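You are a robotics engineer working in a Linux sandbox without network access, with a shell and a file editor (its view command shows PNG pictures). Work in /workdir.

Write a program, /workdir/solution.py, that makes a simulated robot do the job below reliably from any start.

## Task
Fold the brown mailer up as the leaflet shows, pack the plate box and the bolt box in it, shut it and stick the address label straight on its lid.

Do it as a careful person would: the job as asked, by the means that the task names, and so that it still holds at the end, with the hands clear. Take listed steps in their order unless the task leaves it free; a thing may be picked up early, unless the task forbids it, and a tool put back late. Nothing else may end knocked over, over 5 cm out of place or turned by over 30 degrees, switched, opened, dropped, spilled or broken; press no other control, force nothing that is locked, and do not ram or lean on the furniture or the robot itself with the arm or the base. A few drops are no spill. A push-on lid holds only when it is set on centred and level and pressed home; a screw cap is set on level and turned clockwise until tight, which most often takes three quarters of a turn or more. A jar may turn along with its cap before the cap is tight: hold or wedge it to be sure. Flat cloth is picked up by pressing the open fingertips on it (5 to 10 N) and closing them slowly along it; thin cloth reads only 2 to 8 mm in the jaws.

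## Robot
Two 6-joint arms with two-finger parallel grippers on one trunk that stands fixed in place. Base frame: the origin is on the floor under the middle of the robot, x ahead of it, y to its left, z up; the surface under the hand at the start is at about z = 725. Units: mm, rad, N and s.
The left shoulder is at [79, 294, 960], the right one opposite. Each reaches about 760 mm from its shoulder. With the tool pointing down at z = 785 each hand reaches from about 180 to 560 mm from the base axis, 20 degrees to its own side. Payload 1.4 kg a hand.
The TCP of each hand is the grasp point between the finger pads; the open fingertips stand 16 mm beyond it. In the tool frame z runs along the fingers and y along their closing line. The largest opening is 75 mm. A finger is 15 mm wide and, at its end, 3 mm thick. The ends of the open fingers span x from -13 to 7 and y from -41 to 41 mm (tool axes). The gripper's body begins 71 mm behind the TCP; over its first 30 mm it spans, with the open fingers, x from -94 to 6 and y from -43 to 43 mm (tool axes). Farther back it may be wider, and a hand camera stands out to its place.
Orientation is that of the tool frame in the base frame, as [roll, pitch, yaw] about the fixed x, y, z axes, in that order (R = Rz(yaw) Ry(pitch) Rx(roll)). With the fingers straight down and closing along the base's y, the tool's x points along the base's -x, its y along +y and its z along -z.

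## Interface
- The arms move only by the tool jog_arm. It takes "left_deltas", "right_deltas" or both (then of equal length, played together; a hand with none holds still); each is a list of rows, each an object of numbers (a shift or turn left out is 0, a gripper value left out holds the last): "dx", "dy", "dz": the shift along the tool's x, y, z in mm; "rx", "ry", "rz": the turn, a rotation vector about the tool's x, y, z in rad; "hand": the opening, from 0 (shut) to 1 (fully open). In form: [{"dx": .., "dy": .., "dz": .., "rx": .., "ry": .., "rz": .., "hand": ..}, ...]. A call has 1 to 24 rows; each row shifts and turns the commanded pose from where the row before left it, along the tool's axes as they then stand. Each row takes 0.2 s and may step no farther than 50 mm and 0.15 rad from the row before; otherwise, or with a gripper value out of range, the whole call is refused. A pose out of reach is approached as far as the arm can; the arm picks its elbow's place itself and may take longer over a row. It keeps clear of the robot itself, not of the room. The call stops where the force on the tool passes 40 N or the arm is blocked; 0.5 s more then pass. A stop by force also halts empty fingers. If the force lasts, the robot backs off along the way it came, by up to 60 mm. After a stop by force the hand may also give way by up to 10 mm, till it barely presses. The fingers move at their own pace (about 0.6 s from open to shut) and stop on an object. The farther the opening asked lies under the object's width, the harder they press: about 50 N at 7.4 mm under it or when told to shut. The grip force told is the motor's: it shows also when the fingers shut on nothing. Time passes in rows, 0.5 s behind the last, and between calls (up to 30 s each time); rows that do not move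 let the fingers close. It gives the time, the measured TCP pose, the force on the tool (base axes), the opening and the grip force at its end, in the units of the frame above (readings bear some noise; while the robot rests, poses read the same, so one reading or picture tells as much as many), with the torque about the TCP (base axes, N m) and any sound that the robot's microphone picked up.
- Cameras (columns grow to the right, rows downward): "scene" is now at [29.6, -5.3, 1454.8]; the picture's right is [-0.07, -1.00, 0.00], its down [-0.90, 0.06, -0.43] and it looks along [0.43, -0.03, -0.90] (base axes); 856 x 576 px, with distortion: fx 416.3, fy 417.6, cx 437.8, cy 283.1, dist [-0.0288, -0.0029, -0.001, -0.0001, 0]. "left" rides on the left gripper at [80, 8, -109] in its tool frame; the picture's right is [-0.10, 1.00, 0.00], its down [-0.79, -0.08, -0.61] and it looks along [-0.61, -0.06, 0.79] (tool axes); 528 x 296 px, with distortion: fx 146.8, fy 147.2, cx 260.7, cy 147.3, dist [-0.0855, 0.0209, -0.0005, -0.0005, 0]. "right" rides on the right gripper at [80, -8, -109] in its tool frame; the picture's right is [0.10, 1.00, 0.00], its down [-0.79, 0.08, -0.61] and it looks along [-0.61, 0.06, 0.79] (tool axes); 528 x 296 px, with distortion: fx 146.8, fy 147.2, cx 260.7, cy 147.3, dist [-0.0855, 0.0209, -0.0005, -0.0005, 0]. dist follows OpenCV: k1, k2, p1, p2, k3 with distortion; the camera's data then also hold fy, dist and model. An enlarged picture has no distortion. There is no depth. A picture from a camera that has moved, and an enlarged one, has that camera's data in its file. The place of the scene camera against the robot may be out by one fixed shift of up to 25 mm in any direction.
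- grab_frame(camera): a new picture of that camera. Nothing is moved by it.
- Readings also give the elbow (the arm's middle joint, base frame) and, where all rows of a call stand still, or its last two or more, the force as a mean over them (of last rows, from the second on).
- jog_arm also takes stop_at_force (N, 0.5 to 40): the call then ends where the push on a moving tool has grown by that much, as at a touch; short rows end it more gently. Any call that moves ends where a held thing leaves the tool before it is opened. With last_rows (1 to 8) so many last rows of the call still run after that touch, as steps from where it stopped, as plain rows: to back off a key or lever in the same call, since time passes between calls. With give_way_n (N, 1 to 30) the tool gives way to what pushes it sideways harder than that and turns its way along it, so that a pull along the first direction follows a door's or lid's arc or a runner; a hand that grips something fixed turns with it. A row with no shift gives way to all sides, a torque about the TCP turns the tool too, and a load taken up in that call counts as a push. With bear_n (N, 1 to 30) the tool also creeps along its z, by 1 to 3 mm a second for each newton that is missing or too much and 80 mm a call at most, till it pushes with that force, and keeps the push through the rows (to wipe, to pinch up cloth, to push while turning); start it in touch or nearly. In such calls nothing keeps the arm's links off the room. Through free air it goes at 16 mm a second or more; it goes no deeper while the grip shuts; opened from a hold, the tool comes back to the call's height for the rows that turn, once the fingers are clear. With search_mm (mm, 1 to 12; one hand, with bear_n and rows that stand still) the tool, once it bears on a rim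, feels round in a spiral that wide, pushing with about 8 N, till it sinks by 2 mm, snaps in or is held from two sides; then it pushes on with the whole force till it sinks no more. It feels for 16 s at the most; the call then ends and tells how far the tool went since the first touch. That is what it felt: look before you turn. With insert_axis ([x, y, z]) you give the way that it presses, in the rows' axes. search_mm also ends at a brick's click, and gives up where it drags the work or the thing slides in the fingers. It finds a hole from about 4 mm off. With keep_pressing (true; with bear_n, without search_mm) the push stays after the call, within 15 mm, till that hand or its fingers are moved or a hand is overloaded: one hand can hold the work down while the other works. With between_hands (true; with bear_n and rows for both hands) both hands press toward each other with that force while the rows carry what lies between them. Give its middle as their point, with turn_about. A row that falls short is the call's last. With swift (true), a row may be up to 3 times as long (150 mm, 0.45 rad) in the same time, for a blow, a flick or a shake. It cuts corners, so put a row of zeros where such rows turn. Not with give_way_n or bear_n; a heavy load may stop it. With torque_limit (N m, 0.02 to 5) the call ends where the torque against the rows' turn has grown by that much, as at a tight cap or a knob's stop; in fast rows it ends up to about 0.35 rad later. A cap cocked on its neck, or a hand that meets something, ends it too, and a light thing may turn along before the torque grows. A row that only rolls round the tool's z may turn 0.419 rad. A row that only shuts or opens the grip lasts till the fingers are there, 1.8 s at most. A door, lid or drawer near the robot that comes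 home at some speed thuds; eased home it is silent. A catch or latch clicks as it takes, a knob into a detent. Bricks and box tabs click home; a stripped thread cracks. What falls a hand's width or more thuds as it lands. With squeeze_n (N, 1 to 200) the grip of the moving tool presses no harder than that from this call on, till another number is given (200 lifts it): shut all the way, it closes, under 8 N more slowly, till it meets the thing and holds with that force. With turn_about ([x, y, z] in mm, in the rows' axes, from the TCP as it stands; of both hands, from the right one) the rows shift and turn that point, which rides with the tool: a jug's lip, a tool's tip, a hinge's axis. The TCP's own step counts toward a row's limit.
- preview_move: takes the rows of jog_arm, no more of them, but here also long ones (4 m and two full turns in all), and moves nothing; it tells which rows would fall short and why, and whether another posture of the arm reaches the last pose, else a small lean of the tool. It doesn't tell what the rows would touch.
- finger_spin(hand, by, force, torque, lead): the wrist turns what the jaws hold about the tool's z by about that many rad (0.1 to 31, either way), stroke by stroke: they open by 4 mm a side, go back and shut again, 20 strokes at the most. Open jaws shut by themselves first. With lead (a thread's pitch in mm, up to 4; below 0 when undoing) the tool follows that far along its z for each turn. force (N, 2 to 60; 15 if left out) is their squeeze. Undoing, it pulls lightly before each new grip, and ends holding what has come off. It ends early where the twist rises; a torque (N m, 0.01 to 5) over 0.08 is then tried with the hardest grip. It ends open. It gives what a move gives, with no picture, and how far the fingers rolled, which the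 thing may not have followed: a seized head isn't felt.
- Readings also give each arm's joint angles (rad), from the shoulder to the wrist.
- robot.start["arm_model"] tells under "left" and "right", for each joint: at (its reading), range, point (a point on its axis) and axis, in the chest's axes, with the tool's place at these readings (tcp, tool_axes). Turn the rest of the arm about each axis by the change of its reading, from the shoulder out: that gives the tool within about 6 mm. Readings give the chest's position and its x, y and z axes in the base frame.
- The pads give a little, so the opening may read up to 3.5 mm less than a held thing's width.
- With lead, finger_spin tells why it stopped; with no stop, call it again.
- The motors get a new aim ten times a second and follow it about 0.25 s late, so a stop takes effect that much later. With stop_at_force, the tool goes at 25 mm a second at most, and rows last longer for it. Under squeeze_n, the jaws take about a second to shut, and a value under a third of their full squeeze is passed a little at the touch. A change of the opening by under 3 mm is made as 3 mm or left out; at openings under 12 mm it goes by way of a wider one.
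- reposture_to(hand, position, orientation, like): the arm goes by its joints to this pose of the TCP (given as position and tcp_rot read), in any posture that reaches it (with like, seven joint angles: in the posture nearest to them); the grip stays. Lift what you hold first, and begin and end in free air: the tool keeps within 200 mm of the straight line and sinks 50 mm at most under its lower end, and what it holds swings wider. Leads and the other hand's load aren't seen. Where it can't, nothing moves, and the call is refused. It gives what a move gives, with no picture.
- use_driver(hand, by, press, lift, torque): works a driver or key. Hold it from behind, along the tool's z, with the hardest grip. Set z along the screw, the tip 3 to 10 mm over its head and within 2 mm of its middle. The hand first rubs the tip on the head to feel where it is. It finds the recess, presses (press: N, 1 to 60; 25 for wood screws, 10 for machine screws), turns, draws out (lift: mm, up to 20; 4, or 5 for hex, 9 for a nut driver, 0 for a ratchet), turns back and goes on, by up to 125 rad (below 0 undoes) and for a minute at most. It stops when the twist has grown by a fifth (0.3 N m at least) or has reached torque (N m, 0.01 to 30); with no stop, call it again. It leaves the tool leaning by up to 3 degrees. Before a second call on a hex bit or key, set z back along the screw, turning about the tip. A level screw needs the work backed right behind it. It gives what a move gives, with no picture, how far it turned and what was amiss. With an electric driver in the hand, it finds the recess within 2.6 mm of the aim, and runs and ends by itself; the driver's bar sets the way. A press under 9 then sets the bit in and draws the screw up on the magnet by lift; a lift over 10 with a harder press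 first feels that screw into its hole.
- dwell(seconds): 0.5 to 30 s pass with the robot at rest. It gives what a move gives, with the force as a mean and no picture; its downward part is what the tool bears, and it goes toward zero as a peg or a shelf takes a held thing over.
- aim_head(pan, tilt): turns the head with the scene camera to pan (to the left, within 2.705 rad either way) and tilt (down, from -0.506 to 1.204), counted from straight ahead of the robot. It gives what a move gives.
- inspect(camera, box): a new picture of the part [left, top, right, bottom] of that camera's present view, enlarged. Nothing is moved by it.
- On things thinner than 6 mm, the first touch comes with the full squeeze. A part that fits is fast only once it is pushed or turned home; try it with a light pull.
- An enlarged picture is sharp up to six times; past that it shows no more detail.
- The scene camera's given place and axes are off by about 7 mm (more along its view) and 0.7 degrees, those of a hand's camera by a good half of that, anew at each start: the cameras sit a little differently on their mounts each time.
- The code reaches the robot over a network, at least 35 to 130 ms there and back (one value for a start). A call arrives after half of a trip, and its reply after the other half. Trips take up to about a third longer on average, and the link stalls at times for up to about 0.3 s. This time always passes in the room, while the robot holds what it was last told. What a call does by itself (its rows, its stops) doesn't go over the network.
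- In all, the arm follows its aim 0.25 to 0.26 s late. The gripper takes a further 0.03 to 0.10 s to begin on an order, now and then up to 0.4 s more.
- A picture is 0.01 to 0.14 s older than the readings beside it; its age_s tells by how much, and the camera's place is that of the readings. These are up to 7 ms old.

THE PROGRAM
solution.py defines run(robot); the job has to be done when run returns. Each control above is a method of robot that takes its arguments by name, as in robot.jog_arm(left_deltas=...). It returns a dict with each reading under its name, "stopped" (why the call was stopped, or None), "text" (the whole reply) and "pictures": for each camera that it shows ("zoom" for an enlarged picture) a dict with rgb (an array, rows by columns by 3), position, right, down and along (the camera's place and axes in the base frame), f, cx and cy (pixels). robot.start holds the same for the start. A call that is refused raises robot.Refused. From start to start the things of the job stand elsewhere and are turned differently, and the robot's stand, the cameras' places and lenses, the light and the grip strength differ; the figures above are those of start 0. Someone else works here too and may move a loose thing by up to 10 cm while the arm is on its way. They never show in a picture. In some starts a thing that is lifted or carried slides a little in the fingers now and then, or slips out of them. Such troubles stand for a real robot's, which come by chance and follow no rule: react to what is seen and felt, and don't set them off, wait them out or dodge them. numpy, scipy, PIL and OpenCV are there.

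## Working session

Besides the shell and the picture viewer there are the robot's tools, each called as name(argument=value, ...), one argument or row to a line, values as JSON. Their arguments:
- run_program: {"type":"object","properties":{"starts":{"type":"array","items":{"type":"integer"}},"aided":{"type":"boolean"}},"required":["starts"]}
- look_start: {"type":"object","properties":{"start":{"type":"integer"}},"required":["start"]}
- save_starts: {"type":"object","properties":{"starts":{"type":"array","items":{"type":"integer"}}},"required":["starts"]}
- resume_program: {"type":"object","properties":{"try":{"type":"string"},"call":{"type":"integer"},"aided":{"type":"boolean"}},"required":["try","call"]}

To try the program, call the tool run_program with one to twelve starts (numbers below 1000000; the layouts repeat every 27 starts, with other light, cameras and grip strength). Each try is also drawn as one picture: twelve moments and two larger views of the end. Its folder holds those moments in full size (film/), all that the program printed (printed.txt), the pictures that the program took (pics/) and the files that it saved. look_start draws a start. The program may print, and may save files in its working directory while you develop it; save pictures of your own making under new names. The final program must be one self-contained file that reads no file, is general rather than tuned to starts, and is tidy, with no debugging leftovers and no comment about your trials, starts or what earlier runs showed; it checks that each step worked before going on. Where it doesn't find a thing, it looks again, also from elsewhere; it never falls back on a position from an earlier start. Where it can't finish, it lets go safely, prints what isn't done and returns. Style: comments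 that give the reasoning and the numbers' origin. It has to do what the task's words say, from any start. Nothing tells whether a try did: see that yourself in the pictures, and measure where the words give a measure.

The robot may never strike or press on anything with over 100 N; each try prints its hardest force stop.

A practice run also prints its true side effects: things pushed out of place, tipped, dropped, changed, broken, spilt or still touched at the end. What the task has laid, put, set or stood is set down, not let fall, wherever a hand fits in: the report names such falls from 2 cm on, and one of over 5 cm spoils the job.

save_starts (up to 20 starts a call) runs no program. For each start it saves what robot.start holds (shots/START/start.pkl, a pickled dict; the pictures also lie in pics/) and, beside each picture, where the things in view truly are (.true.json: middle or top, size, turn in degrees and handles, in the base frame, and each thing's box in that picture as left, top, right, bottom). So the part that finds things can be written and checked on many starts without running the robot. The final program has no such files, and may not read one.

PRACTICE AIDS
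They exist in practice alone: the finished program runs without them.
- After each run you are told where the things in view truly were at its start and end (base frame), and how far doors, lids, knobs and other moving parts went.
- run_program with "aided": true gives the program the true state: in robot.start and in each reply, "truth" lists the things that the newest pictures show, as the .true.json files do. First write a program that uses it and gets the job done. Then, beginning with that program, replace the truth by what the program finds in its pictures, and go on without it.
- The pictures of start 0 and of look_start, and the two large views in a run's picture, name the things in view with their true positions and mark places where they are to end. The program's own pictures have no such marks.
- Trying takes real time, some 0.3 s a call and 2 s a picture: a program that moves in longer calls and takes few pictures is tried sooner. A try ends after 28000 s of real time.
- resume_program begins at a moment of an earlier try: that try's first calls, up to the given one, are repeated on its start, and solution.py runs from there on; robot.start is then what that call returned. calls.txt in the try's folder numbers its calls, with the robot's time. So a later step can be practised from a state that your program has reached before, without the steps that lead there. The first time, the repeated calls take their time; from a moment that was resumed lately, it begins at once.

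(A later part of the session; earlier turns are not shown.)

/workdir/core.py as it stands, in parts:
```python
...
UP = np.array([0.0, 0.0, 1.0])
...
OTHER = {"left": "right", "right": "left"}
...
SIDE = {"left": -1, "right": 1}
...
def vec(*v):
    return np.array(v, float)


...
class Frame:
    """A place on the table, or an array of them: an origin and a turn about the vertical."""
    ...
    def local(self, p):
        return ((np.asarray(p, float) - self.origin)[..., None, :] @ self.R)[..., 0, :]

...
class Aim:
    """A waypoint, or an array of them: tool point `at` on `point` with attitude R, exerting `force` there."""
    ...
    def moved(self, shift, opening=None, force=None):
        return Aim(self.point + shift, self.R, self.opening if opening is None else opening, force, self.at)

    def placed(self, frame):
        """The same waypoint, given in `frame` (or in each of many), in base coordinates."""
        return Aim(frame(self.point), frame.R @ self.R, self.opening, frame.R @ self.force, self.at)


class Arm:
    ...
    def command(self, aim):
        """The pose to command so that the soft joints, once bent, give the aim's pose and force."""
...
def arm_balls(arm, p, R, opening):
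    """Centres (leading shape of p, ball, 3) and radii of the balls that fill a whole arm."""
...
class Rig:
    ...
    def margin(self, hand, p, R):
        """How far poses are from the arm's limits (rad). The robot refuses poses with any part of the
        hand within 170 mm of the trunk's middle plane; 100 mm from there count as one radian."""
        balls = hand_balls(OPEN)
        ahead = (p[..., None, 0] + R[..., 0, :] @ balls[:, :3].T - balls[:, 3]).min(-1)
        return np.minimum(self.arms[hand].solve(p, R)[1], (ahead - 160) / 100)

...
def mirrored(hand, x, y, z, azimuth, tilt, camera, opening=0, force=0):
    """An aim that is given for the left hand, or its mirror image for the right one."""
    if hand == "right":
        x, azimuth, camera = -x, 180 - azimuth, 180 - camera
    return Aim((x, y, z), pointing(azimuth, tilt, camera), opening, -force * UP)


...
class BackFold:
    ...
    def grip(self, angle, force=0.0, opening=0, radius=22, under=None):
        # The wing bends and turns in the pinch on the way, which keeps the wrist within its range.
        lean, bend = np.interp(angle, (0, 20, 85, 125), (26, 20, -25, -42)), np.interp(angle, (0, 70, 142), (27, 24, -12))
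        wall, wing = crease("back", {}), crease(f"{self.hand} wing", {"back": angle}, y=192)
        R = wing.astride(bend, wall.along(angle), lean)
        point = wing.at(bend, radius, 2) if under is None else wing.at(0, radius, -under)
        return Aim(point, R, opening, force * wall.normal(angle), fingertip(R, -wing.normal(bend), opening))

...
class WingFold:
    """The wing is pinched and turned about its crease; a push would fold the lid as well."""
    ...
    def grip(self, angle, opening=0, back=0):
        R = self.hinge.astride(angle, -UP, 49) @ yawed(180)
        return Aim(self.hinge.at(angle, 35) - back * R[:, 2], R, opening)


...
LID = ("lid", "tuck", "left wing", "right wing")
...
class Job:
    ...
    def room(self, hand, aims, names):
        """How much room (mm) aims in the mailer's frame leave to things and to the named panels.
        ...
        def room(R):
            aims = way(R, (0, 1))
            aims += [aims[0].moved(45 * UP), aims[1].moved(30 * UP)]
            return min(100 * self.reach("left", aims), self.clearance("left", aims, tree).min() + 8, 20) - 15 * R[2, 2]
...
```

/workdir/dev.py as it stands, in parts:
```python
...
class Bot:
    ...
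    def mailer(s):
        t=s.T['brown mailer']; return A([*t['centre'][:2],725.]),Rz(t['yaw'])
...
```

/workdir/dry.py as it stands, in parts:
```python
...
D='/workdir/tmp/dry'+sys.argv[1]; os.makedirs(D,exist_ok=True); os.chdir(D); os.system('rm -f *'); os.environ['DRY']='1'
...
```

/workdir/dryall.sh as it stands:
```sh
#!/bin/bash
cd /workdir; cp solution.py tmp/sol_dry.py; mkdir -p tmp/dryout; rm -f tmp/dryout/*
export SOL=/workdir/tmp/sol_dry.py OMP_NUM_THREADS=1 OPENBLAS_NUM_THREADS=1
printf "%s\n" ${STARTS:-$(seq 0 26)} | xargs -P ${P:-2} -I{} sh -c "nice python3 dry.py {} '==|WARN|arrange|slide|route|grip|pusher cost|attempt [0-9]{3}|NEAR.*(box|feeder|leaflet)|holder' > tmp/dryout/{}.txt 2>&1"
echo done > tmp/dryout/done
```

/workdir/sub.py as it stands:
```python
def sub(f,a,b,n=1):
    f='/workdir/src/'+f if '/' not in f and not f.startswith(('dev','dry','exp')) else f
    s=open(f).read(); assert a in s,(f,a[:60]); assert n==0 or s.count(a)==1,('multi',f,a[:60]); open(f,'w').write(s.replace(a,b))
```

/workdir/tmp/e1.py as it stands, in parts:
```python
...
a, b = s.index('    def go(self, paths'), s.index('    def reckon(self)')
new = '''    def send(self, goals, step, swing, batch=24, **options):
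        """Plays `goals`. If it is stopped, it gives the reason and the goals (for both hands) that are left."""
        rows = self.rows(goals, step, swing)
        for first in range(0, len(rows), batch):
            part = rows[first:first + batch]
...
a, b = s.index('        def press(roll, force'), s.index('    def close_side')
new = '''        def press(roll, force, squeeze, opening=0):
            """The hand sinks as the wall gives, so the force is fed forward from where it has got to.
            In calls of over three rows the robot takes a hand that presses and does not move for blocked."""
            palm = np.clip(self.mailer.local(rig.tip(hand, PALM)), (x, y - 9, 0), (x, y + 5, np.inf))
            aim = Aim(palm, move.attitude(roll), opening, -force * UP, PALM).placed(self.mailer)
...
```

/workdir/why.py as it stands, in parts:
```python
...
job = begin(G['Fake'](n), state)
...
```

```bash
cd /workdir && cat > tmp/wg.py <<'E'
job.angles.update({'left wing': 0, 'right wing': 0, 'lid': -2})
for hand, place in (('left', (445, 180, -69)), ('right', (405, -40, -95))):
    job.mailer = Frame((place[0], place[1], 725.), place[2]); o = OTHER[hand]; job.angles[f'{o} wing'] = 86 if hand == 'right' else 0
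    m = WingFold(hand, job.angles); a = m.grip(146).placed(job.mailer); wb = arm_balls(job.rig.arms[hand], a.tcp, a.R, 0)
    for az, y, tilt in ((0, -24, 44), (20, -24, 44), (-20, -24, 44), (-35, -30, 44), (35, -10, 44), (0, -24, 48)):
        rest = Aim((-105 * SIDE[hand], y, 66), mirrored(o, 0, 0, 0, az, tilt, az).R, 24, at=vec(-19, 0, 1))
        G = rest.placed(job.mailer); out = []
        for pose in ((G.tcp, G.R), job.rig.arms[o].command(G.moved(0, force=-9 * UP))):
            gb = arm_balls(job.rig.arms[o], *pose, 24); D = np.linalg.norm(wb[0][:, None] - gb[0], axis=2) - wb[1][:, None] - gb[1]; i, j = np.unravel_index(D.argmin(), D.shape)
            out.append(f"{D.min():.0f} b{i - len(wb[1])},{j - len(wb[1])} {job.mailer.local(wb[0][i])} {job.mailer.local(gb[0][j])} m{job.rig.margin(o, *pose):.2f}")
        print(hand, az, y, tilt, *out, f"room {job.room(o, [rest], LID):.0f}", sep='  ')
E
python3 why.py runs/126_start25/left_wing_folded_in.pkl "$(cat tmp/wg.py)"
```

```text
left  0  -24  44  19 b-12,-12 [ 62. -38. 203.] [118. -24. 230.] m0.32  18 b-12,-12 [ 62. -38. 203.] [115. -24. 174.] m0.13  room 8
left  20  -24  44  18 b-12,-12 [ 62. -38. 203.] [117. -28. 230.] m-0.15  23 b-12,-12 [ 62. -38. 203.] [117. -30. 166.] m-0.11  room -15
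left  -20  -24  44  20 b-12,-12 [ 62. -38. 203.] [117. -20. 230.] m-1.36  16 b-12,-12 [ 62. -38. 203.] [115. -15. 183.] m-1.65  room -165
left  -35  -30  44  17 b-12,-12 [ 62. -38. 203.] [115. -23. 230.] m-2.45  13 b-12,-12 [ 62. -38. 203.] [114. -16. 192.] m-2.75  room -275
left  35  -10  44  19 b-12,-12 [ 62. -38. 203.] [115. -17. 230.] m-0.46  32 b-12,-12 [ 62. -38. 203.] [119. -21. 155.] m-0.42  room -46
left  0  -24  48  29 b-12,-12 [ 62. -38. 203.] [129. -24. 229.] m0.34  27 b-12,-12 [ 62. -38. 203.] [125. -23. 173.] m0.16  room 10
right  0  -24  44  19 b-12,-12 [-62. -38. 203.] [-118.  -24.  230.] m0.26  -0 b-12,-12 [-62. -38. 203.] [-104.  -46.  194.] m0.31  room 20
right  20  -24  44  18 b-12,-12 [-62. -38. 203.] [-117.  -28.  230.] m-0.23  2 b-12,-12 [-62. -38. 203.] [-106.  -49.  192.] m-0.19  room -23
right  -20  -24  44  20 b-12,-12 [-62. -38. 203.] [-117.  -20.  230.] m0.75  2 b-12,-12 [-62. -38. 203.] [-106.  -43.  193.] m0.79  room 14
right  -35  -30  44  17 b-12,-12 [-62. -38. 203.] [-115.  -23.  230.] m0.49  5 b-12,-12 [-62. -38. 203.] [-110.  -46.  191.] m0.63  room 6
right  35  -10  44  19 b-12,-12 [-62. -38. 203.] [-115.  -17.  230.] m-0.54  3 b-12,-12 [-62. -38. 203.] [-106.  -39.  186.] m-0.50  room -54
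right  0  -24  48  29 b-12,-12 [-62. -38. 203.] [-129.  -24.  229.] m0.27  9 b-12,-12 [-62. -38. 203.] [-114.  -45.  193.] m0.31  room 22
```

```bash
cd /workdir && PYTHONPATH=. python3 -c "
from sub import sub
sub('g_moves.py', '0, 0, 0, 0, 44, 0).R, 24', '0, 0, 0, 0, 51, 0).R, 24')
" && ./build.sh whole.py && STARTS="25 3" ./dryall.sh; python3 drysum.py 25 3 | cut -c1-400; for s in 25 3; do sed -n '/wing folded in/,/tuck folded/p' tmp/dryout/$s.txt | cut -c1-130 | grep -v "^   route"; done; tail -2 tmp/dryout/3.txt; rm -rf tmp/src_128; cp -r src tmp/src_128
```

```text
25 sl5 fws:route9 lfe:Wlet_go
3 sl7 lsc:route-49 bws:route7 bws:worth12 N:draw/bolt 2
== 1099s left wing folded in
   arrange from [430. 133.] -50 worth [-73.] to [435. 193.] -66 worth 26
   arranged [435. 193.] -66 worth [26.]
== 1163s right wing folded in
   arrange from [435. 193.] -66 worth [-320.] to [380.  13.] -87 worth 20
   arranged [380.  13.] -87 worth [20.]
   label grips 14:-1/-15/0 14:-1/-15/180 14:-1/0/0 14:-1/0/180 14:1/0/180 14:1/0/0
   arrange from [380.  13.] -87 worth [-172. -234.  -69.  -96. -190. -202. -278. -175. -161. -146.  -68. -154. -320. -177.] to [43
   arranged [435.  33.] -69 worth [ -79.  -41.  -73.   15.   24.    8.  -96.   16.    2.   19.  -33. -295.  -63. -172.]
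== 1245s tuck folded
== 1205s left wing folded in
   arrange from [415.  40.] 297 worth [-65.] to [430. 100.] -77 worth 24
   arranged [430. 100.] 283 worth [24.]
== 1266s right wing folded in
   arrange from [430. 100.] 283 worth [-297.] to [380.  13.] -87 worth 20
   arranged [380.  13.] 273 worth [20.]
   label grips 14:-1/-15/0 14:-1/-15/180 14:1/15/0 14:-1/0/0 14:-1/0/180 14:1/0/0
   arrange from [380.  13.] 273 worth [-172. -234.  -66.  -69.  -96. -202. -161. -175. -146.  -68. -320. -194. -136.] to [460.  53
   arranged [460.  53.] 286 worth [  9. -66.  26.   1.   6.  23.  24. -10.  21.  16. -67.  26.  25.]
== 1345s tuck folded
NEAR draw left bolt box 2 1822
NEAR pick left bolt box -1 2272
```

run_program(
  starts=[2,6,13,21,25,28,35,36,41,46,47,53],
  aided=true,
)

```text
start 2: the program ran to its end; ended at 1349 s after 630 calls; force stops 0; side effects: none; picture: runs/128_start2/film.png
truly, at the start (base frame, mm): brown mailer middle [465.0, 60.0, 726.0], turned -48.0 degrees; plate box middle [396.0, 341.0, 735.0], turned 65.0 degrees; brown mailer inside top [468.0, 62.0, 728.0], turned -48.0 degrees; bolt box middle [546.0, 464.0, 734.0], turned -98.0 degrees; address label middle [326.0, -228.0, 800.0], turned -117.0 degrees; brown mailer front wall middle [396.0, -2.0, 726.0], turned to 0.0 degrees (shut 90.0, open 0.0); brown mailer left front ear middle [308.0, 97.0, 726.0], turned to -0.0 degrees (shut 90.0, open 0.0); label feeder middle [367.0, -249.0, 762.0], turned -117.0 degrees; brown mailer right front ear middle [486.0, -100.0, 726.0], turned to -0.0 degrees (shut 90.0, open 0.0); brown mailer left inner wall middle [325.0, 215.0, 726.0], turned to 0.0 degrees (shut 90.0, open 0.0); brown mailer left wall top middle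 [348.0, 190.0, 726.0], turned to 0.0 degrees (shut 90.0, open 0.0); brown mailer left outer wall middle [371.0, 164.0, 726.0], turned to 0.0 degrees (shut 90.0, open 0.0); brown mailer left back ear middle [445.0, 220.0, 726.0], turned to 0.0 degrees (shut 90.0, open 0.0); brown mailer right outer wall middle [559.0, -44.0, 726.0], turned to 0.0 degrees (shut 90.0, open 0.0); brown mailer right wall top middle [582.0, -70.0, 726.0], turned to 0.0 degrees (shut 90.0, open 0.0); brown mailer back wall middle [534.0, 122.0, 726.0], turned to -0.0 degrees (shut 90.0, open 0.0)
truly, at the end (base frame, mm): brown mailer middle [492.0, 156.0, 726.0], turned -84.0 degrees; plate box middle [396.0, 341.0, 735.0], turned 65.0 degrees; brown mailer inside top [496.0, 156.0, 728.0], turned -84.0 degrees; bolt box middle [546.0, 464.0, 734.0], turned -98.0 degrees; address label middle [326.0, -228.0, 800.0], turned -117.0 degrees; label feeder middle [367.0, -249.0, 762.0], turned -117.0 degrees; brown mailer left wall top middle [481.0, 260.0, 790.0], turned to 84.4 degrees (shut 90.0, open 0.0); brown mailer left front ear middle [446.0, 257.0, 758.0], turned to 89.5 degrees (shut 90.0, open 0.0); brown mailer left lid wing middle [542.0, 282.0, 850.0], turned to 5.4 degrees (shut 90.0, open 0.0); brown mailer left outer wall middle [481.0, 264.0, 758.0], turned to 89.6 degrees (shut 90.0, open 0.0); brown mailer left inner wall middle [481.0, 257.0, 759.0], turned to 95.0 degrees (shut 90.0, open 0.0); brown mailer left back ear middle [516.0, 264.0, 758.0], turned to 89.5 degrees (shut 90.0, open 0.0); brown mailer front wall middle [430.0, 149.0, 758.0], turned to 87.9 degrees (shut 90.0, open 0.0); brown mailer tuck flap middle [560.0, 163.0, 937.0], turned to 0.0 degrees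 (shut 90.0, open 0.0); brown mailer lid middle [557.0, 163.0, 849.0], turned to 0.2 degrees (shut 90.0, open 0.0); brown mailer back wall middle [554.0, 162.0, 758.0], turned to 88.1 degrees (shut 90.0, open 0.0)
truly, parts that move: brown mailer front wall turns from 90 (shut) to 0 (open) degrees: 0 at the start, 0 to 130.9 on the way, 87.9 at the end; brown mailer left front ear turns from 90 (shut) to 0 (open) degrees: -0 at the start, -0 to 156.6 on the way, 89.5 at the end; brown mailer right front ear turns from 90 (shut) to 0 (open) degrees: -0 at the start, -0 to 152.4 on the way, 88.7 at the end; brown mailer left inner wall turns from 90 (shut) to 0 (open) degrees: 0 at the start, 0 to 120.7 on the way, 95 at the end; brown mailer left wall top turns from 90 (shut) to 0 (open) degrees: 0 at the start, -0.2 to 93.5 on the way, 84.4 at the end; brown mailer left outer wall turns from 90 (shut) to 0 (open) degrees: 0 at the start, -1 to 93.6 on the way, 89.6 at the end; brown mailer left back ear turns from 90 (shut) to 0 (open) degrees: 0 at the start, -4.3 to 154.4 on the way, 89.5 at the end; brown mailer right outer wall turns from 90 (shut) to 0 (open) degrees: 0 at the start, -0.8 to 2.1 on the way, 0.1 at the end

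start 6: the program ran to its end; ended at 2428 s after 1202 calls; force stops 1, the hardest at 40 N; side effects: none; picture: runs/128_start6/film.png
truly, at the start (base frame, mm): brown mailer middle [524.0, 84.0, 726.0], turned 95.0 degrees; plate box middle [353.0, 425.0, 735.0], turned -121.0 degrees; brown mailer inside top [520.0, 83.0, 728.0], turned 95.0 degrees; bolt box middle [498.0, 382.0, 734.0], turned -112.0 degrees; address label middle [314.0, -279.0, 800.0], turned -70.0 degrees; brown mailer left lid wing middle [351.0, -54.0, 726.0], turned to 0.0 degrees (shut 90.0, open 0.0); brown mailer tuck flap middle [253.0, 58.0, 726.0], turned to -0.0 degrees (shut 90.0, open 0.0); brown mailer lid middle [340.0, 66.0, 726.0], turned to -0.0 degrees (shut 90.0, open 0.0); brown mailer left back ear middle [445.0, -57.0, 726.0], turned to 0.0 degrees (shut 90.0, open 0.0); brown mailer back wall middle [431.0, 75.0, 726.0], turned to -0.0 degrees (shut 90.0, open 0.0); brown mailer right lid wing middle [328.0, 186.0, 726.0], turned to 0.0 degrees (shut 90.0, open 0.0); label feeder middle [357.0, -263.0, 762.0], turned -70.0 degrees; brown mailer right back ear middle [420.0, 207.0, 726.0], turned to 0.0 degrees (shut 90.0, open 0.0); brown mailer left outer wall middle [537.0, -56.0, 726.0], turned to 0.0 degrees (shut 90.0, open 0.0); brown mailer left wall top middle [541.0, -90.0, 726.0], turned to 0.0 degrees (shut 90.0, open 0.0); brown mailer right wall top middle [507.0, 258.0, 726.0], turned to 0.0 degrees (shut 90.0, open 0.0)
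truly, at the end (base frame, mm): brown mailer middle [444.0, 32.0, 726.0], turned -72.0 degrees; address label middle [438.0, 27.0, 789.0], turned -75.0 degrees; label feeder middle [354.0, -264.0, 762.0], turned -69.0 degrees; brown mailer left wall top middle [412.0, 133.0, 790.0], turned to 89.8 degrees (shut 90.0, open 0.0); brown mailer left outer wall middle [411.0, 136.0, 758.0], turned to 89.6 degrees (shut 90.0, open 0.0); brown mailer left front ear middle [380.0, 122.0, 757.0], turned to 89.5 degrees (shut 90.0, open 0.0); brown mailer left inner wall middle [414.0, 129.0, 759.0], turned to 89.5 degrees (shut 90.0, open 0.0); brown mailer left lid wing middle [415.0, 125.0, 764.0], turned to 89.1 degrees (shut 90.0, open 0.0); brown mailer right front ear middle [444.0, -78.0, 757.0], turned to 89.5 degrees (shut 90.0, open 0.0); brown mailer right wall top middle [476.0, -68.0, 789.0], turned to 92.3 degrees (shut 90.0, open 0.0); brown mailer right outer wall middle [477.0, -71.0, 758.0], turned to 89.6 degrees (shut 90.0, open 0.0); brown mailer right lid wing middle [474.0, -60.0, 764.0], turned to 89.0 degrees (shut 90.0, open 0.0); brown mailer right inner wall middle [475.0, -64.0, 758.0], turned to 87.0 degrees (shut 90.0, open 0.0); brown mailer lid middle [445.0, 32.0, 787.0], turned to 91.0 degrees (shut 90.0, open 0.0); brown mailer front wall middle [385.0, 13.0, 758.0], turned to 89.2 degrees (shut 90.0, open 0.0); brown mailer tuck flap middle [388.0, 14.0, 757.0], turned to 88.6 degrees (shut 90.0, open 0.0)
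truly, parts that move: brown mailer left lid wing turns from 90 (shut) to 0 (open) degrees: 0 at the start, -0.2 to 146.1 on the way, 89.1 at the end; brown mailer tuck flap turns from 90 (shut) to 0 (open) degrees: -0 at the start, -8.6 to 133.2 on the way, 88.6 at the end; brown mailer lid turns from 90 (shut) to 0 (open) degrees: -0 at the start, -38.2 to 91.3 on the way, 91 at the end; brown mailer left back ear turns from 90 (shut) to 0 (open) degrees: 0 at the start, -2.9 to 156.9 on the way, 89.6 at the end; brown mailer back wall turns from 90 (shut) to 0 (open) degrees: -0 at the start, -0 to 91.2 on the way, 91.2 at the end; brown mailer right lid wing turns from 90 (shut) to 0 (open) degrees: 0 at the start, -10.8 to 145.6 on the way, 89 at the end; brown mailer right back ear turns from 90 (shut) to 0 (open) degrees: 0 at the start, -2.9 to 155.3 on the way, 89.6 at the end; brown mailer left outer wall turns from 90 (shut) to 0 (open) degrees: 0 at the start, -0.1 to 93.2 on the way, 89.6 at the end

start 13: the program ran to its end; ended at 1959 s after 1029 calls; force stops 1, the hardest at 41 N; side effects: none; picture: runs/128_start13/film.png
truly, at the start (base frame, mm): brown mailer middle [486.0, 255.0, 726.0], turned -89.0 degrees; plate box middle [299.0, 599.0, 735.0], turned -98.0 degrees; brown mailer inside top [490.0, 255.0, 728.0], turned -89.0 degrees; bolt box middle [518.0, 574.0, 734.0], turned 122.0 degrees; address label middle [423.0, -187.0, 800.0], turned -53.0 degrees; brown mailer left front ear middle [392.0, 386.0, 726.0], turned to -0.0 degrees (shut 90.0, open 0.0); brown mailer right front ear middle [397.0, 121.0, 726.0], turned to -0.0 degrees (shut 90.0, open 0.0); brown mailer left wall top middle [483.0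, 430.0, 726.0], turned to 0.0 degrees (shut 90.0, open 0.0); brown mailer left outer wall middle [483.0, 395.0, 726.0], turned to 0.0 degrees (shut 90.0, open 0.0); brown mailer left inner wall middle [482.0, 464.0, 726.0], turned to 0.0 degrees (shut 90.0, open 0.0); brown mailer right inner wall middle [491.0, 46.0, 726.0], turned to 0.0 degrees (shut 90.0, open 0.0); label feeder middle [460.0, -160.0, 762.0], turned -53.0 degrees; brown mailer right wall top middle [490.0, 81.0, 726.0], turned to 0.0 degrees (shut 90.0, open 0.0); brown mailer front wall middle [394.0, 253.0, 726.0], turned to 0.0 degrees (shut 90.0, open 0.0); brown mailer right outer wall middle [489.0, 115.0, 726.0], turned to 0.0 degrees (shut 90.0, open 0.0); brown mailer left back ear middle [575.0, 390.0, 726.0], turned to 0.0 degrees (shut 90.0, open 0.0)
truly, at the end (base frame, mm): brown mailer middle [436.0, 147.0, 726.0], turned -104.0 degrees; plate box middle [299.0, 599.0, 735.0], turned -98.0 degrees; brown mailer inside top [440.0, 146.0, 728.0], turned -104.0 degrees; bolt box middle [518.0, 574.0, 734.0], turned 122.0 degrees; address label middle [424.0, -188.0, 800.0], turned -53.0 degrees; brown mailer left wall top middle [471.0, 289.0, 780.0], turned to 38.7 degrees (shut 90.0, open 0.0); brown mailer left inner wall middle [464.0, 260.0, 793.0], turned to 71.2 degrees (shut 90.0, open 0.0); brown mailer left front ear middle [422.0, 259.0, 762.0], turned to 87.5 degrees (shut 90.0, open 0.0); brown mailer left outer wall middle [466.0, 271.0, 752.0], turned to 52.5 degrees (shut 90.0, open 0.0); brown mailer left lid wing middle [544.0, 244.0, 849.0], turned to 12.6 degrees (shut 90.0, open 0.0); brown mailer front wall middle [370.0, 163.0, 757.0], turned to 78.3 degrees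 (shut 90.0, open 0.0); brown mailer left back ear middle [501.0, 240.0, 762.0], turned to 87.9 degrees (shut 90.0, open 0.0); label feeder middle [460.0, -160.0, 762.0], turned -53.0 degrees; brown mailer tuck flap middle [538.0, 122.0, 933.0], turned to 0.0 degrees (shut 90.0, open 0.0); brown mailer lid middle [521.0, 126.0, 847.0], turned to -0.3 degrees (shut 90.0, open 0.0); brown mailer back wall middle [502.0, 131.0, 758.0], turned to 78.4 degrees (shut 90.0, open 0.0)
truly, parts that move: brown mailer left front ear turns from 90 (shut) to 0 (open) degrees: -0 at the start, -0.3 to 154.5 on the way, 87.5 at the end; brown mailer right front ear turns from 90 (shut) to 0 (open) degrees: -0 at the start, -0.3 to -0 on the way, -0.2 at the end; brown mailer left wall top turns from 90 (shut) to 0 (open) degrees: 0 at the start, -0.2 to 69.4 on the way, 38.7 at the end; brown mailer left outer wall turns from 90 (shut) to 0 (open) degrees: 0 at the start, -0.1 to 94.1 on the way, 52.5 at the end; brown mailer left inner wall turns from 90 (shut) to 0 (open) degrees: 0 at the start, 0 to 123.5 on the way, 71.2 at the end; brown mailer right inner wall turns from 90 (shut) to 0 (open) degrees: 0 at the start, 0 to 44 on the way, 17.8 at the end; brown mailer right wall top turns from 90 (shut) to 0 (open) degrees: 0 at the start, -0.2 to 1.6 on the way, 0.5 at the end; brown mailer front wall turns from 90 (shut) to 0 (open) degrees: 0 at the start, 0 to 132.7 on the way, 78.3 at the end

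start 21: the program ran to its end; ended at 1712 s after 865 calls; force stops 1, the hardest at 40 N; side effects: none; picture: runs/128_start21/film.png
truly, at the start (base frame, mm): brown mailer middle [487.0, 141.0, 726.0], turned -35.0 degrees; plate box middle [323.0, 417.0, 735.0], turned 173.0 degrees; brown mailer inside top [489.0, 145.0, 728.0], turned -35.0 degrees; bolt box middle [526.0, 478.0, 734.0], turned -39.0 degrees; address label middle [489.0, -246.0, 800.0], turned -127.0 degrees; brown mailer left inner wall middle [315.0, 260.0, 726.0], turned to 0.0 degrees (shut 90.0, open 0.0); brown mailer left back ear middle [430.0, 292.0, 726.0], turned to 0.0 degrees (shut 90.0, open 0.0); brown mailer left wall top middle [343.0, 241.0, 726.0], turned to 0.0 degrees (shut 90.0, open 0.0); brown mailer left outer wall middle [372.0, 221.0, 726.0], turned to 0.0 degrees (shut 90.0, open 0.0); brown mailer left lid wing middle [493.0, 362.0, 726.0], turned to 0.0 degrees (shut 90.0, open 0.0); brown mailer left front ear middle [326.0, 141.0, 726.0], turned to -0.0 degrees (shut 90.0, open 0.0); brown mailer front wall middle [434.0, 65.0, 726.0], turned to 0.0 degrees (shut 90.0, open 0.0); brown mailer back wall middle [540.0, 218.0, 726.0], turned to -0.0 degrees (shut 90.0, open 0.0); brown mailer lid middle [592.0, 293.0, 726.0], turned to -0.0 degrees (shut 90.0, open 0.0); brown mailer right front ear middle [544.0, -9.0, 726.0], turned to -0.0 degrees (shut 90.0, open 0.0); brown mailer tuck flap middle [642.0, 365.0, 726.0], turned to -0.0 degrees (shut 90.0, open 0.0)
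truly, at the end (base frame, mm): brown mailer middle [437.0, 71.0, 726.0], turned -72.0 degrees; address label middle [430.0, 70.0, 789.0], turned -73.0 degrees; brown mailer left wall top middle [404.0, 171.0, 790.0], turned to 89.0 degrees (shut 90.0, open 0.0); brown mailer left outer wall middle [403.0, 174.0, 758.0], turned to 89.6 degrees (shut 90.0, open 0.0); brown mailer left front ear middle [372.0, 160.0, 757.0], turned to 89.5 degrees (shut 90.0, open 0.0); brown mailer left lid wing middle [407.0, 164.0, 764.0], turned to 89.1 degrees (shut 90.0, open 0.0); brown mailer left inner wall middle [405.0, 167.0, 759.0], turned to 90.3 degrees (shut 90.0, open 0.0); label feeder middle [525.0, -274.0, 762.0], turned -127.0 degrees; brown mailer lid middle [438.0, 71.0, 787.0], turned to 91.0 degrees (shut 90.0, open 0.0); brown mailer front wall middle [379.0, 52.0, 758.0], turned to 89.2 degrees (shut 90.0, open 0.0); brown mailer tuck flap middle [381.0, 53.0, 757.0], turned to 88.6 degrees (shut 90.0, open 0.0); brown mailer back wall middle [495.0, 90.0, 758.0], turned to 91.2 degrees (shut 90.0, open 0.0); brown mailer right front ear middle [438.0, -39.0, 757.0], turned to 89.5 degrees (shut 90.0, open 0.0); brown mailer right wall top middle [470.0, -29.0, 789.0], turned to 90.5 degrees (shut 90.0, open 0.0)
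truly, parts that move: brown mailer left inner wall turns from 90 (shut) to 0 (open) degrees: 0 at the start, 0 to 122.2 on the way, 90.3 at the end; brown mailer left back ear turns from 90 (shut) to 0 (open) degrees: 0 at the start, -3.2 to 159.1 on the way, 89.6 at the end; brown mailer left wall top turns from 90 (shut) to 0 (open) degrees: 0 at the start, 0 to 91.4 on the way, 89 at the end; brown mailer left outer wall turns from 90 (shut) to 0 (open) degrees: 0 at the start, 0 to 91.4 on the way, 89.6 at the end; brown mailer left lid wing turns from 90 (shut) to 0 (open) degrees: 0 at the start, -9.3 to 145.9 on the way, 89.1 at the end; brown mailer left front ear turns from 90 (shut) to 0 (open) degrees: -0 at the start, -0.5 to 154.6 on the way, 89.5 at the end; brown mailer front wall turns from 90 (shut) to 0 (open) degrees: 0 at the start, -0.1 to 134.2 on the way, 89.2 at the end; brown mailer back wall turns from 90 (shut) to 0 (open) degrees: -0 at the start, -0 to 91.2 on the way, 91.2 at the end

start 25: the program ran to its end; ended at 1743 s after 870 calls; force stops 0; side effects: none; picture: runs/128_start25/film.png
truly, at the start (base frame, mm): brown mailer middle [445.0, 136.0, 726.0], turned -92.0 degrees; plate box middle [441.0, 571.0, 735.0], turned -131.0 degrees; brown mailer inside top [449.0, 136.0, 728.0], turned -92.0 degrees; bolt box middle [590.0, 327.0, 734.0], turned -3.0 degrees; address label middle [565.0, -279.0, 800.0], turned -70.0 degrees; brown mailer left front ear middle [358.0, 272.0, 726.0], turned to -0.0 degrees (shut 90.0, open 0.0); brown mailer right front ear middle [348.0, 7.0, 726.0], turned to -0.0 degrees (shut 90.0, open 0.0); brown mailer front wall middle [352.0, 139.0, 726.0], turned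 to 0.0 degrees (shut 90.0, open 0.0); brown mailer left outer wall middle [450.0, 276.0, 726.0], turned to 0.0 degrees (shut 90.0, open 0.0); brown mailer left wall top middle [451.0, 311.0, 726.0], turned to 0.0 degrees (shut 90.0, open 0.0); brown mailer right outer wall middle [439.0, -4.0, 726.0], turned to 0.0 degrees (shut 90.0, open 0.0); brown mailer right wall top middle [438.0, -39.0, 726.0], turned to 0.0 degrees (shut 90.0, open 0.0); brown mailer left inner wall middle [452.0, 345.0, 726.0], turned to 0.0 degrees (shut 90.0, open 0.0); brown mailer right inner wall middle [437.0, -73.0, 726.0], turned to 0.0 degrees (shut 90.0, open 0.0); brown mailer left back ear middle [541.0, 265.0, 726.0], turned to 0.0 degrees (shut 90.0, open 0.0); brown mailer right back ear middle [531.0, 0.0, 726.0], turned to 0.0 degrees (shut 90.0, open 0.0)
truly, at the end (base frame, mm): brown mailer middle [438.0, 7.0, 726.0], turned -75.0 degrees; address label middle [432.0, 4.0, 789.0], turned -77.0 degrees; brown mailer left wall top middle [411.0, 109.0, 790.0], turned to 85.8 degrees (shut 90.0, open 0.0); brown mailer left outer wall middle [410.0, 112.0, 758.0], turned to 89.6 degrees (shut 90.0, open 0.0); brown mailer left front ear middle [377.0, 100.0, 757.0], turned to 89.5 degrees (shut 90.0, open 0.0); brown mailer left inner wall middle [412.0, 105.0, 759.0], turned to 93.5 degrees (shut 90.0, open 0.0); brown mailer left lid wing middle [413.0, 101.0, 764.0], turned to 89.1 degrees (shut 90.0, open 0.0); brown mailer right front ear middle [432.0, -103.0, 757.0], turned to 89.5 degrees (shut 90.0, open 0.0); brown mailer right wall top middle [465.0, -94.0, 789.0], turned to 90.8 degrees (shut 90.0, open 0.0); label feeder middle [607.0, -263.0, 762.0], turned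 -70.0 degrees; brown mailer right outer wall middle [466.0, -98.0, 758.0], turned to 89.6 degrees (shut 90.0, open 0.0); brown mailer right lid wing middle [463.0, -87.0, 764.0], turned to 89.1 degrees (shut 90.0, open 0.0); brown mailer right inner wall middle [464.0, -91.0, 758.0], turned to 88.6 degrees (shut 90.0, open 0.0); brown mailer front wall middle [378.0, -9.0, 758.0], turned to 89.2 degrees (shut 90.0, open 0.0); brown mailer tuck flap middle [381.0, -8.0, 757.0], turned to 88.6 degrees (shut 90.0, open 0.0)
truly, parts that move: brown mailer left front ear turns from 90 (shut) to 0 (open) degrees: -0 at the start, -0.2 to 157.8 on the way, 89.5 at the end; brown mailer right front ear turns from 90 (shut) to 0 (open) degrees: -0 at the start, -0.2 to 161.7 on the way, 89.5 at the end; brown mailer front wall turns from 90 (shut) to 0 (open) degrees: 0 at the start, 0 to 132.3 on the way, 89.2 at the end; brown mailer left outer wall turns from 90 (shut) to 0 (open) degrees: 0 at the start, -0.1 to 93.3 on the way, 89.6 at the end; brown mailer left wall top turns from 90 (shut) to 0 (open) degrees: 0 at the start, -0.2 to 87.5 on the way, 85.8 at the end; brown mailer right outer wall turns from 90 (shut) to 0 (open) degrees: 0 at the start, -0.1 to 90.5 on the way, 89.6 at the end; brown mailer right wall top turns from 90 (shut) to 0 (open) degrees: 0 at the start, -0.2 to 97.7 on the way, 90.8 at the end; brown mailer left inner wall turns from 90 (shut) to 0 (open) degrees: 0 at the start, 0 to 121.8 on the way, 93.5 at the end

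start 28: the program ran to its end; ended at 1019 s after 472 calls; force stops 0; side effects: kit box right side is still touched; picture: runs/128_start28/film.png
truly, at the start (base frame, mm): brown mailer middle [348.0, 35.0, 726.0], turned -107.0 degrees; plate box middle [387.0, 444.0, 735.0], turned 5.0 degrees; brown mailer inside top [352.0, 33.0, 728.0], turned -107.0 degrees; bolt box middle [600.0, 232.0, 734.0], turned -106.0 degrees; address label middle [327.0, -321.0, 800.0], turned -92.0 degrees; brown mailer right outer wall middle [308.0, -99.0, 726.0], turned to 0.0 degrees (shut 90.0, open 0.0); brown mailer left inner wall middle [409.0, 235.0, 726.0], turned to 0.0 degrees (shut 90.0, open 0.0); brown mailer left wall top middle [399.0, 202.0, 726.0], turned to 0.0 degrees (shut 90.0, open 0.0); brown mailer right wall top middle [297.0, -133.0, 726.0], turned to 0.0 degrees (shut 90.0, open 0.0); brown mailer right back ear middle [398.0, -119.0, 726.0], turned to 0.0 degrees (shut 90.0, open 0.0); brown mailer left outer wall middle [389.0, 169.0, 726.0], turned to 0.0 degrees (shut 90.0, open 0.0); brown mailer right front ear middle [222.0, -66.0, 726.0], turned to -0.0 degrees (shut 90.0, open 0.0); brown mailer right inner wall middle [287.0, -166.0, 726.0], turned to 0.0 degrees (shut 90.0, open 0.0); brown mailer left front ear middle [299.0, 188.0, 726.0], turned to -0.0 degrees (shut 90.0, open 0.0); brown mailer back wall middle [437.0, 8.0, 726.0], turned to -0.0 degrees (shut 90.0, open 0.0); brown mailer front wall middle [259.0, 62.0, 726.0], turned to 0.0 degrees (shut 90.0, open 0.0)
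truly, at the end (base frame, mm): brown mailer middle [391.0, 25.0, 727.0], turned -93.0 degrees; plate box middle [387.0, 444.0, 735.0], turned 5.0 degrees; brown mailer inside top [395.0, 25.0, 728.0], turned -93.0 degrees; bolt box middle [600.0, 232.0, 734.0], turned -106.0 degrees; address label middle [327.0, -321.0, 800.0], turned -92.0 degrees; brown mailer right outer wall middle [384.0, -114.0, 726.0], turned to -0.0 degrees (shut 90.0, open 0.0); brown mailer right wall top middle [382.0, -149.0, 727.0], turned to 0.1 degrees (shut 90.0, open 0.0); brown mailer right front ear middle [312.0, -103.0, 754.0], turned to 0.0 degrees (shut 90.0, open 0.0); brown mailer right back ear middle [452.0, -110.0, 756.0], turned to -1.1 degrees (shut 90.0, open 0.0); brown mailer right inner wall middle [381.0, -182.0, 735.0], turned to 16.4 degrees (shut 90.0, open 0.0); brown mailer front wall middle [317.0, 29.0, 755.0], turned to 67.8 degrees (shut 90.0, open 0.0); brown mailer right lid wing middle [468.0, -99.0, 849.0], turned to 5.4 degrees (shut 90.0, open 0.0); brown mailer back wall middle [458.0, 22.0, 758.0], turned to 79.1 degrees (shut 90.0, open 0.0); brown mailer lid middle [476.0, 21.0, 847.0], turned to -0.6 degrees (shut 90.0, open 0.0); brown mailer left front ear middle [348.0, 133.0, 765.0], turned to 89.9 degrees (shut 90.0, open 0.0); brown mailer left back ear middle [436.0, 128.0, 761.0], turned to 89.8 degrees (shut 90.0, open 0.0)
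truly, parts that move: brown mailer right outer wall turns from 90 (shut) to 0 (open) degrees: 0 at the start, -0.2 to 1.5 on the way, -0 at the end; brown mailer left inner wall turns from 90 (shut) to 0 (open) degrees: 0 at the start, 0 to 43.6 on the way, 16.5 at the end; brown mailer left wall top turns from 90 (shut) to 0 (open) degrees: 0 at the start, -0.2 to 1.6 on the way, 1.2 at the end; brown mailer right wall top turns from 90 (shut) to 0 (open) degrees: 0 at the start, -0.2 to 1.7 on the way, 0.1 at the end; brown mailer right back ear turns from 90 (shut) to 0 (open) degrees: 0 at the start, -5.7 to 0.1 on the way, -1.1 at the end; brown mailer left outer wall turns from 90 (shut) to 0 (open) degrees: 0 at the start, -0.1 to 2 on the way, -0 at the end; brown mailer right front ear turns from 90 (shut) to 0 (open) degrees: -0 at the start, -0 to -0 on the way, 0 at the end; brown mailer right inner wall turns from 90 (shut) to 0 (open) degrees: 0 at the start, 0 to 43.4 on the way, 16.4 at the end

start 35: the program ran to its end; ended at 1956 s after 974 calls; force stops 0; side effects: none; picture: runs/128_start35/film.png
truly, at the start (base frame, mm): brown mailer middle [397.0, 223.0, 726.0], turned -87.0 degrees; plate box middle [432.0, 550.0, 735.0], turned 31.0 degrees; brown mailer inside top [401.0, 223.0, 728.0], turned -87.0 degrees; bolt box middle [578.0, 480.0, 734.0], turned 174.0 degrees; address label middle [471.0, -168.0, 800.0], turned -114.0 degrees; brown mailer right front ear middle [313.0, 86.0, 726.0], turned to -0.0 degrees (shut 90.0, open 0.0); brown mailer right wall top middle [407.0, 49.0, 726.0], turned to 0.0 degrees (shut 90.0, open 0.0); brown mailer right inner wall middle [409.0, 14.0, 726.0], turned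 to 0.0 degrees (shut 90.0, open 0.0); brown mailer right outer wall middle [405.0, 83.0, 726.0], turned to 0.0 degrees (shut 90.0, open 0.0); brown mailer front wall middle [305.0, 218.0, 726.0], turned to 0.0 degrees (shut 90.0, open 0.0); brown mailer right back ear middle [496.0, 96.0, 726.0], turned to 0.0 degrees (shut 90.0, open 0.0); brown mailer left front ear middle [298.0, 350.0, 726.0], turned to -0.0 degrees (shut 90.0, open 0.0); brown mailer back wall middle [490.0, 228.0, 726.0], turned to -0.0 degrees (shut 90.0, open 0.0); brown mailer left inner wall middle [386.0, 432.0, 726.0], turned to 0.0 degrees (shut 90.0, open 0.0); brown mailer left wall top middle [388.0, 398.0, 726.0], turned to 0.0 degrees (shut 90.0, open 0.0); label feeder middle [512.0, -186.0, 762.0], turned -114.0 degrees
truly, at the end (base frame, mm): brown mailer middle [455.0, 143.0, 726.0], turned -63.0 degrees; address label middle [450.0, 139.0, 789.0], turned -64.0 degrees; brown mailer left wall top middle [407.0, 236.0, 790.0], turned to 89.0 degrees (shut 90.0, open 0.0); brown mailer left outer wall middle [405.0, 239.0, 758.0], turned to 89.6 degrees (shut 90.0, open 0.0); brown mailer left front ear middle [376.0, 220.0, 757.0], turned to 89.5 degrees (shut 90.0, open 0.0); brown mailer left lid wing middle [410.0, 230.0, 764.0], turned to 89.1 degrees (shut 90.0, open 0.0); brown mailer left inner wall middle [408.0, 233.0, 759.0], turned to 90.4 degrees (shut 90.0, open 0.0); brown mailer lid middle [455.0, 143.0, 787.0], turned to 91.0 degrees (shut 90.0, open 0.0); label feeder middle [513.0, -186.0, 762.0], turned -114.0 degrees; brown mailer front wall middle [400.0, 115.0, 758.0], turned to 89.2 degrees (shut 90.0, open 0.0); brown mailer tuck flap middle [403.0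, 116.0, 757.0], turned to 88.6 degrees (shut 90.0, open 0.0); brown mailer back wall middle [509.0, 171.0, 758.0], turned to 91.2 degrees (shut 90.0, open 0.0); brown mailer right wall top middle [504.0, 50.0, 790.0], turned to 89.1 degrees (shut 90.0, open 0.0)
truly, parts that move: brown mailer right front ear turns from 90 (shut) to 0 (open) degrees: -0 at the start, -0.3 to 161.2 on the way, 89.5 at the end; brown mailer right wall top turns from 90 (shut) to 0 (open) degrees: 0 at the start, -0.3 to 98.3 on the way, 89.1 at the end; brown mailer right inner wall turns from 90 (shut) to 0 (open) degrees: 0 at the start, 0 to 108.7 on the way, 90.2 at the end; brown mailer right outer wall turns from 90 (shut) to 0 (open) degrees: 0 at the start, -0.6 to 90.5 on the way, 89.6 at the end; brown mailer front wall turns from 90 (shut) to 0 (open) degrees: 0 at the start, 0 to 133 on the way, 89.2 at the end; brown mailer right back ear turns from 90 (shut) to 0 (open) degrees: 0 at the start, -5 to 153.6 on the way, 89.6 at the end; brown mailer left front ear turns from 90 (shut) to 0 (open) degrees: -0 at the start, -0.3 to 153.8 on the way, 89.5 at the end; brown mailer back wall turns from 90 (shut) to 0 (open) degrees: -0 at the start, -0 to 91.2 on the way, 91.2 at the end

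start 36: the program ran to its end; ended at 3136 s after 1762 calls; force stops 1, the hardest at 40 N; side effects: none; picture: runs/128_start36/film.png
truly, at the start (base frame, mm): brown mailer middle [490.0, -145.0, 726.0], turned 79.0 degrees; plate box middle [397.0, 202.0, 735.0], turned 1.0 degrees; brown mailer inside top [486.0, -144.0, 728.0], turned 79.0 degrees; bolt box middle [305.0, 345.0, 734.0], turned 97.0 degrees; address label middle [347.0, -464.0, 800.0], turned -77.0 degrees; brown mailer left lid wing middle [284.0, -227.0, 726.0], turned to 0.0 degrees (shut 90.0, open 0.0); brown mailer left back ear middle [374.0, -257.0, 726.0], turned to 0.0 degrees (shut 90.0, open 0.0); brown mailer back wall middle [398.0, -126.0, 726.0], turned to -0.0 degrees (shut 90.0, open 0.0); brown mailer lid middle [309.0, -109.0, 726.0], turned to -0.0 degrees (shut 90.0, open 0.0); brown mailer left outer wall middle [463.0, -282.0, 726.0], turned to 0.0 degrees (shut 90.0, open 0.0); brown mailer tuck flap middle [223.0, -92.0, 726.0], turned to -0.0 degrees (shut 90.0, open 0.0); brown mailer left wall top middle [456.0, -316.0, 726.0], turned to 0.0 degrees (shut 90.0, open 0.0); brown mailer right lid wing middle [331.0, 10.0, 726.0], turned to 0.0 degrees (shut 90.0, open 0.0); brown mailer left inner wall middle [449.0, -350.0, 726.0], turned to 0.0 degrees (shut 90.0, open 0.0); brown mailer right back ear middle [425.0, 3.0, 726.0], turned to 0.0 degrees (shut 90.0, open 0.0); brown mailer left front ear middle [554.0, -292.0, 726.0], turned to -0.0 degrees (shut 90.0, open 0.0)
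truly, at the end (base frame, mm): brown mailer middle [415.0, 46.0, 726.0], turned -72.0 degrees; address label middle [413.0, 38.0, 789.0], turned -75.0 degrees; label feeder middle [392.0, -456.0, 762.0], turned -78.0 degrees; brown mailer left wall top middle [382.0, 146.0, 790.0], turned to 90.2 degrees (shut 90.0, open 0.0); brown mailer left outer wall middle [381.0, 149.0, 758.0], turned to 89.6 degrees (shut 90.0, open 0.0); brown mailer left front ear middle [349.0, 135.0, 757.0], turned to 89.5 degrees (shut 90.0, open 0.0); brown mailer left inner wall middle [383.0, 142.0, 758.0], turned to 89.2 degrees (shut 90.0, open 0.0); brown mailer left lid wing middle [385.0, 138.0, 764.0], turned to 89.1 degrees (shut 90.0, open 0.0); brown mailer right front ear middle [415.0, -65.0, 757.0], turned to 89.5 degrees (shut 90.0, open 0.0); brown mailer right wall top middle [447.0, -54.0, 790.0], turned to 89.8 degrees (shut 90.0, open 0.0); brown mailer lid middle [415.0, 46.0, 787.0], turned to 91.0 degrees (shut 90.0, open 0.0); brown mailer right outer wall middle [448.0, -57.0, 758.0], turned to 89.6 degrees (shut 90.0, open 0.0); brown mailer right inner wall middle [446.0, -51.0, 759.0], turned to 89.6 degrees (shut 90.0, open 0.0); brown mailer right lid wing middle [445.0, -47.0, 764.0], turned to 89.1 degrees (shut 90.0, open 0.0); brown mailer front wall middle [356.0, 27.0, 758.0], turned to 89.2 degrees (shut 90.0, open 0.0); brown mailer tuck flap middle [359.0, 27.0, 757.0], turned to 88.6 degrees (shut 90.0, open 0.0)
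truly, parts that move: brown mailer left lid wing turns from 90 (shut) to 0 (open) degrees: 0 at the start, -8 to 145.8 on the way, 89.1 at the end; brown mailer left back ear turns from 90 (shut) to 0 (open) degrees: 0 at the start, -4.7 to 153.4 on the way, 89.6 at the end; brown mailer back wall turns from 90 (shut) to 0 (open) degrees: -0 at the start, -0.1 to 92.2 on the way, 91.2 at the end; brown mailer lid turns from 90 (shut) to 0 (open) degrees: -0 at the start, -41.2 to 91 on the way, 91 at the end; brown mailer left outer wall turns from 90 (shut) to 0 (open) degrees: 0 at the start, -1.1 to 93 on the way, 89.6 at the end; brown mailer tuck flap turns from 90 (shut) to 0 (open) degrees: -0 at the start, -9.3 to 135.1 on the way, 88.6 at the end; brown mailer left wall top turns from 90 (shut) to 0 (open) degrees: 0 at the start, -0.2 to 93.7 on the way, 90.2 at the end; brown mailer right lid wing turns from 90 (shut) to 0 (open) degrees: 0 at the start, -0.7 to 145.6 on the way, 89.1 at the end

start 41: the program ran to its end; ended at 2746 s after 1430 calls; force stops 0; side effects: none; picture: runs/128_start41/film.png
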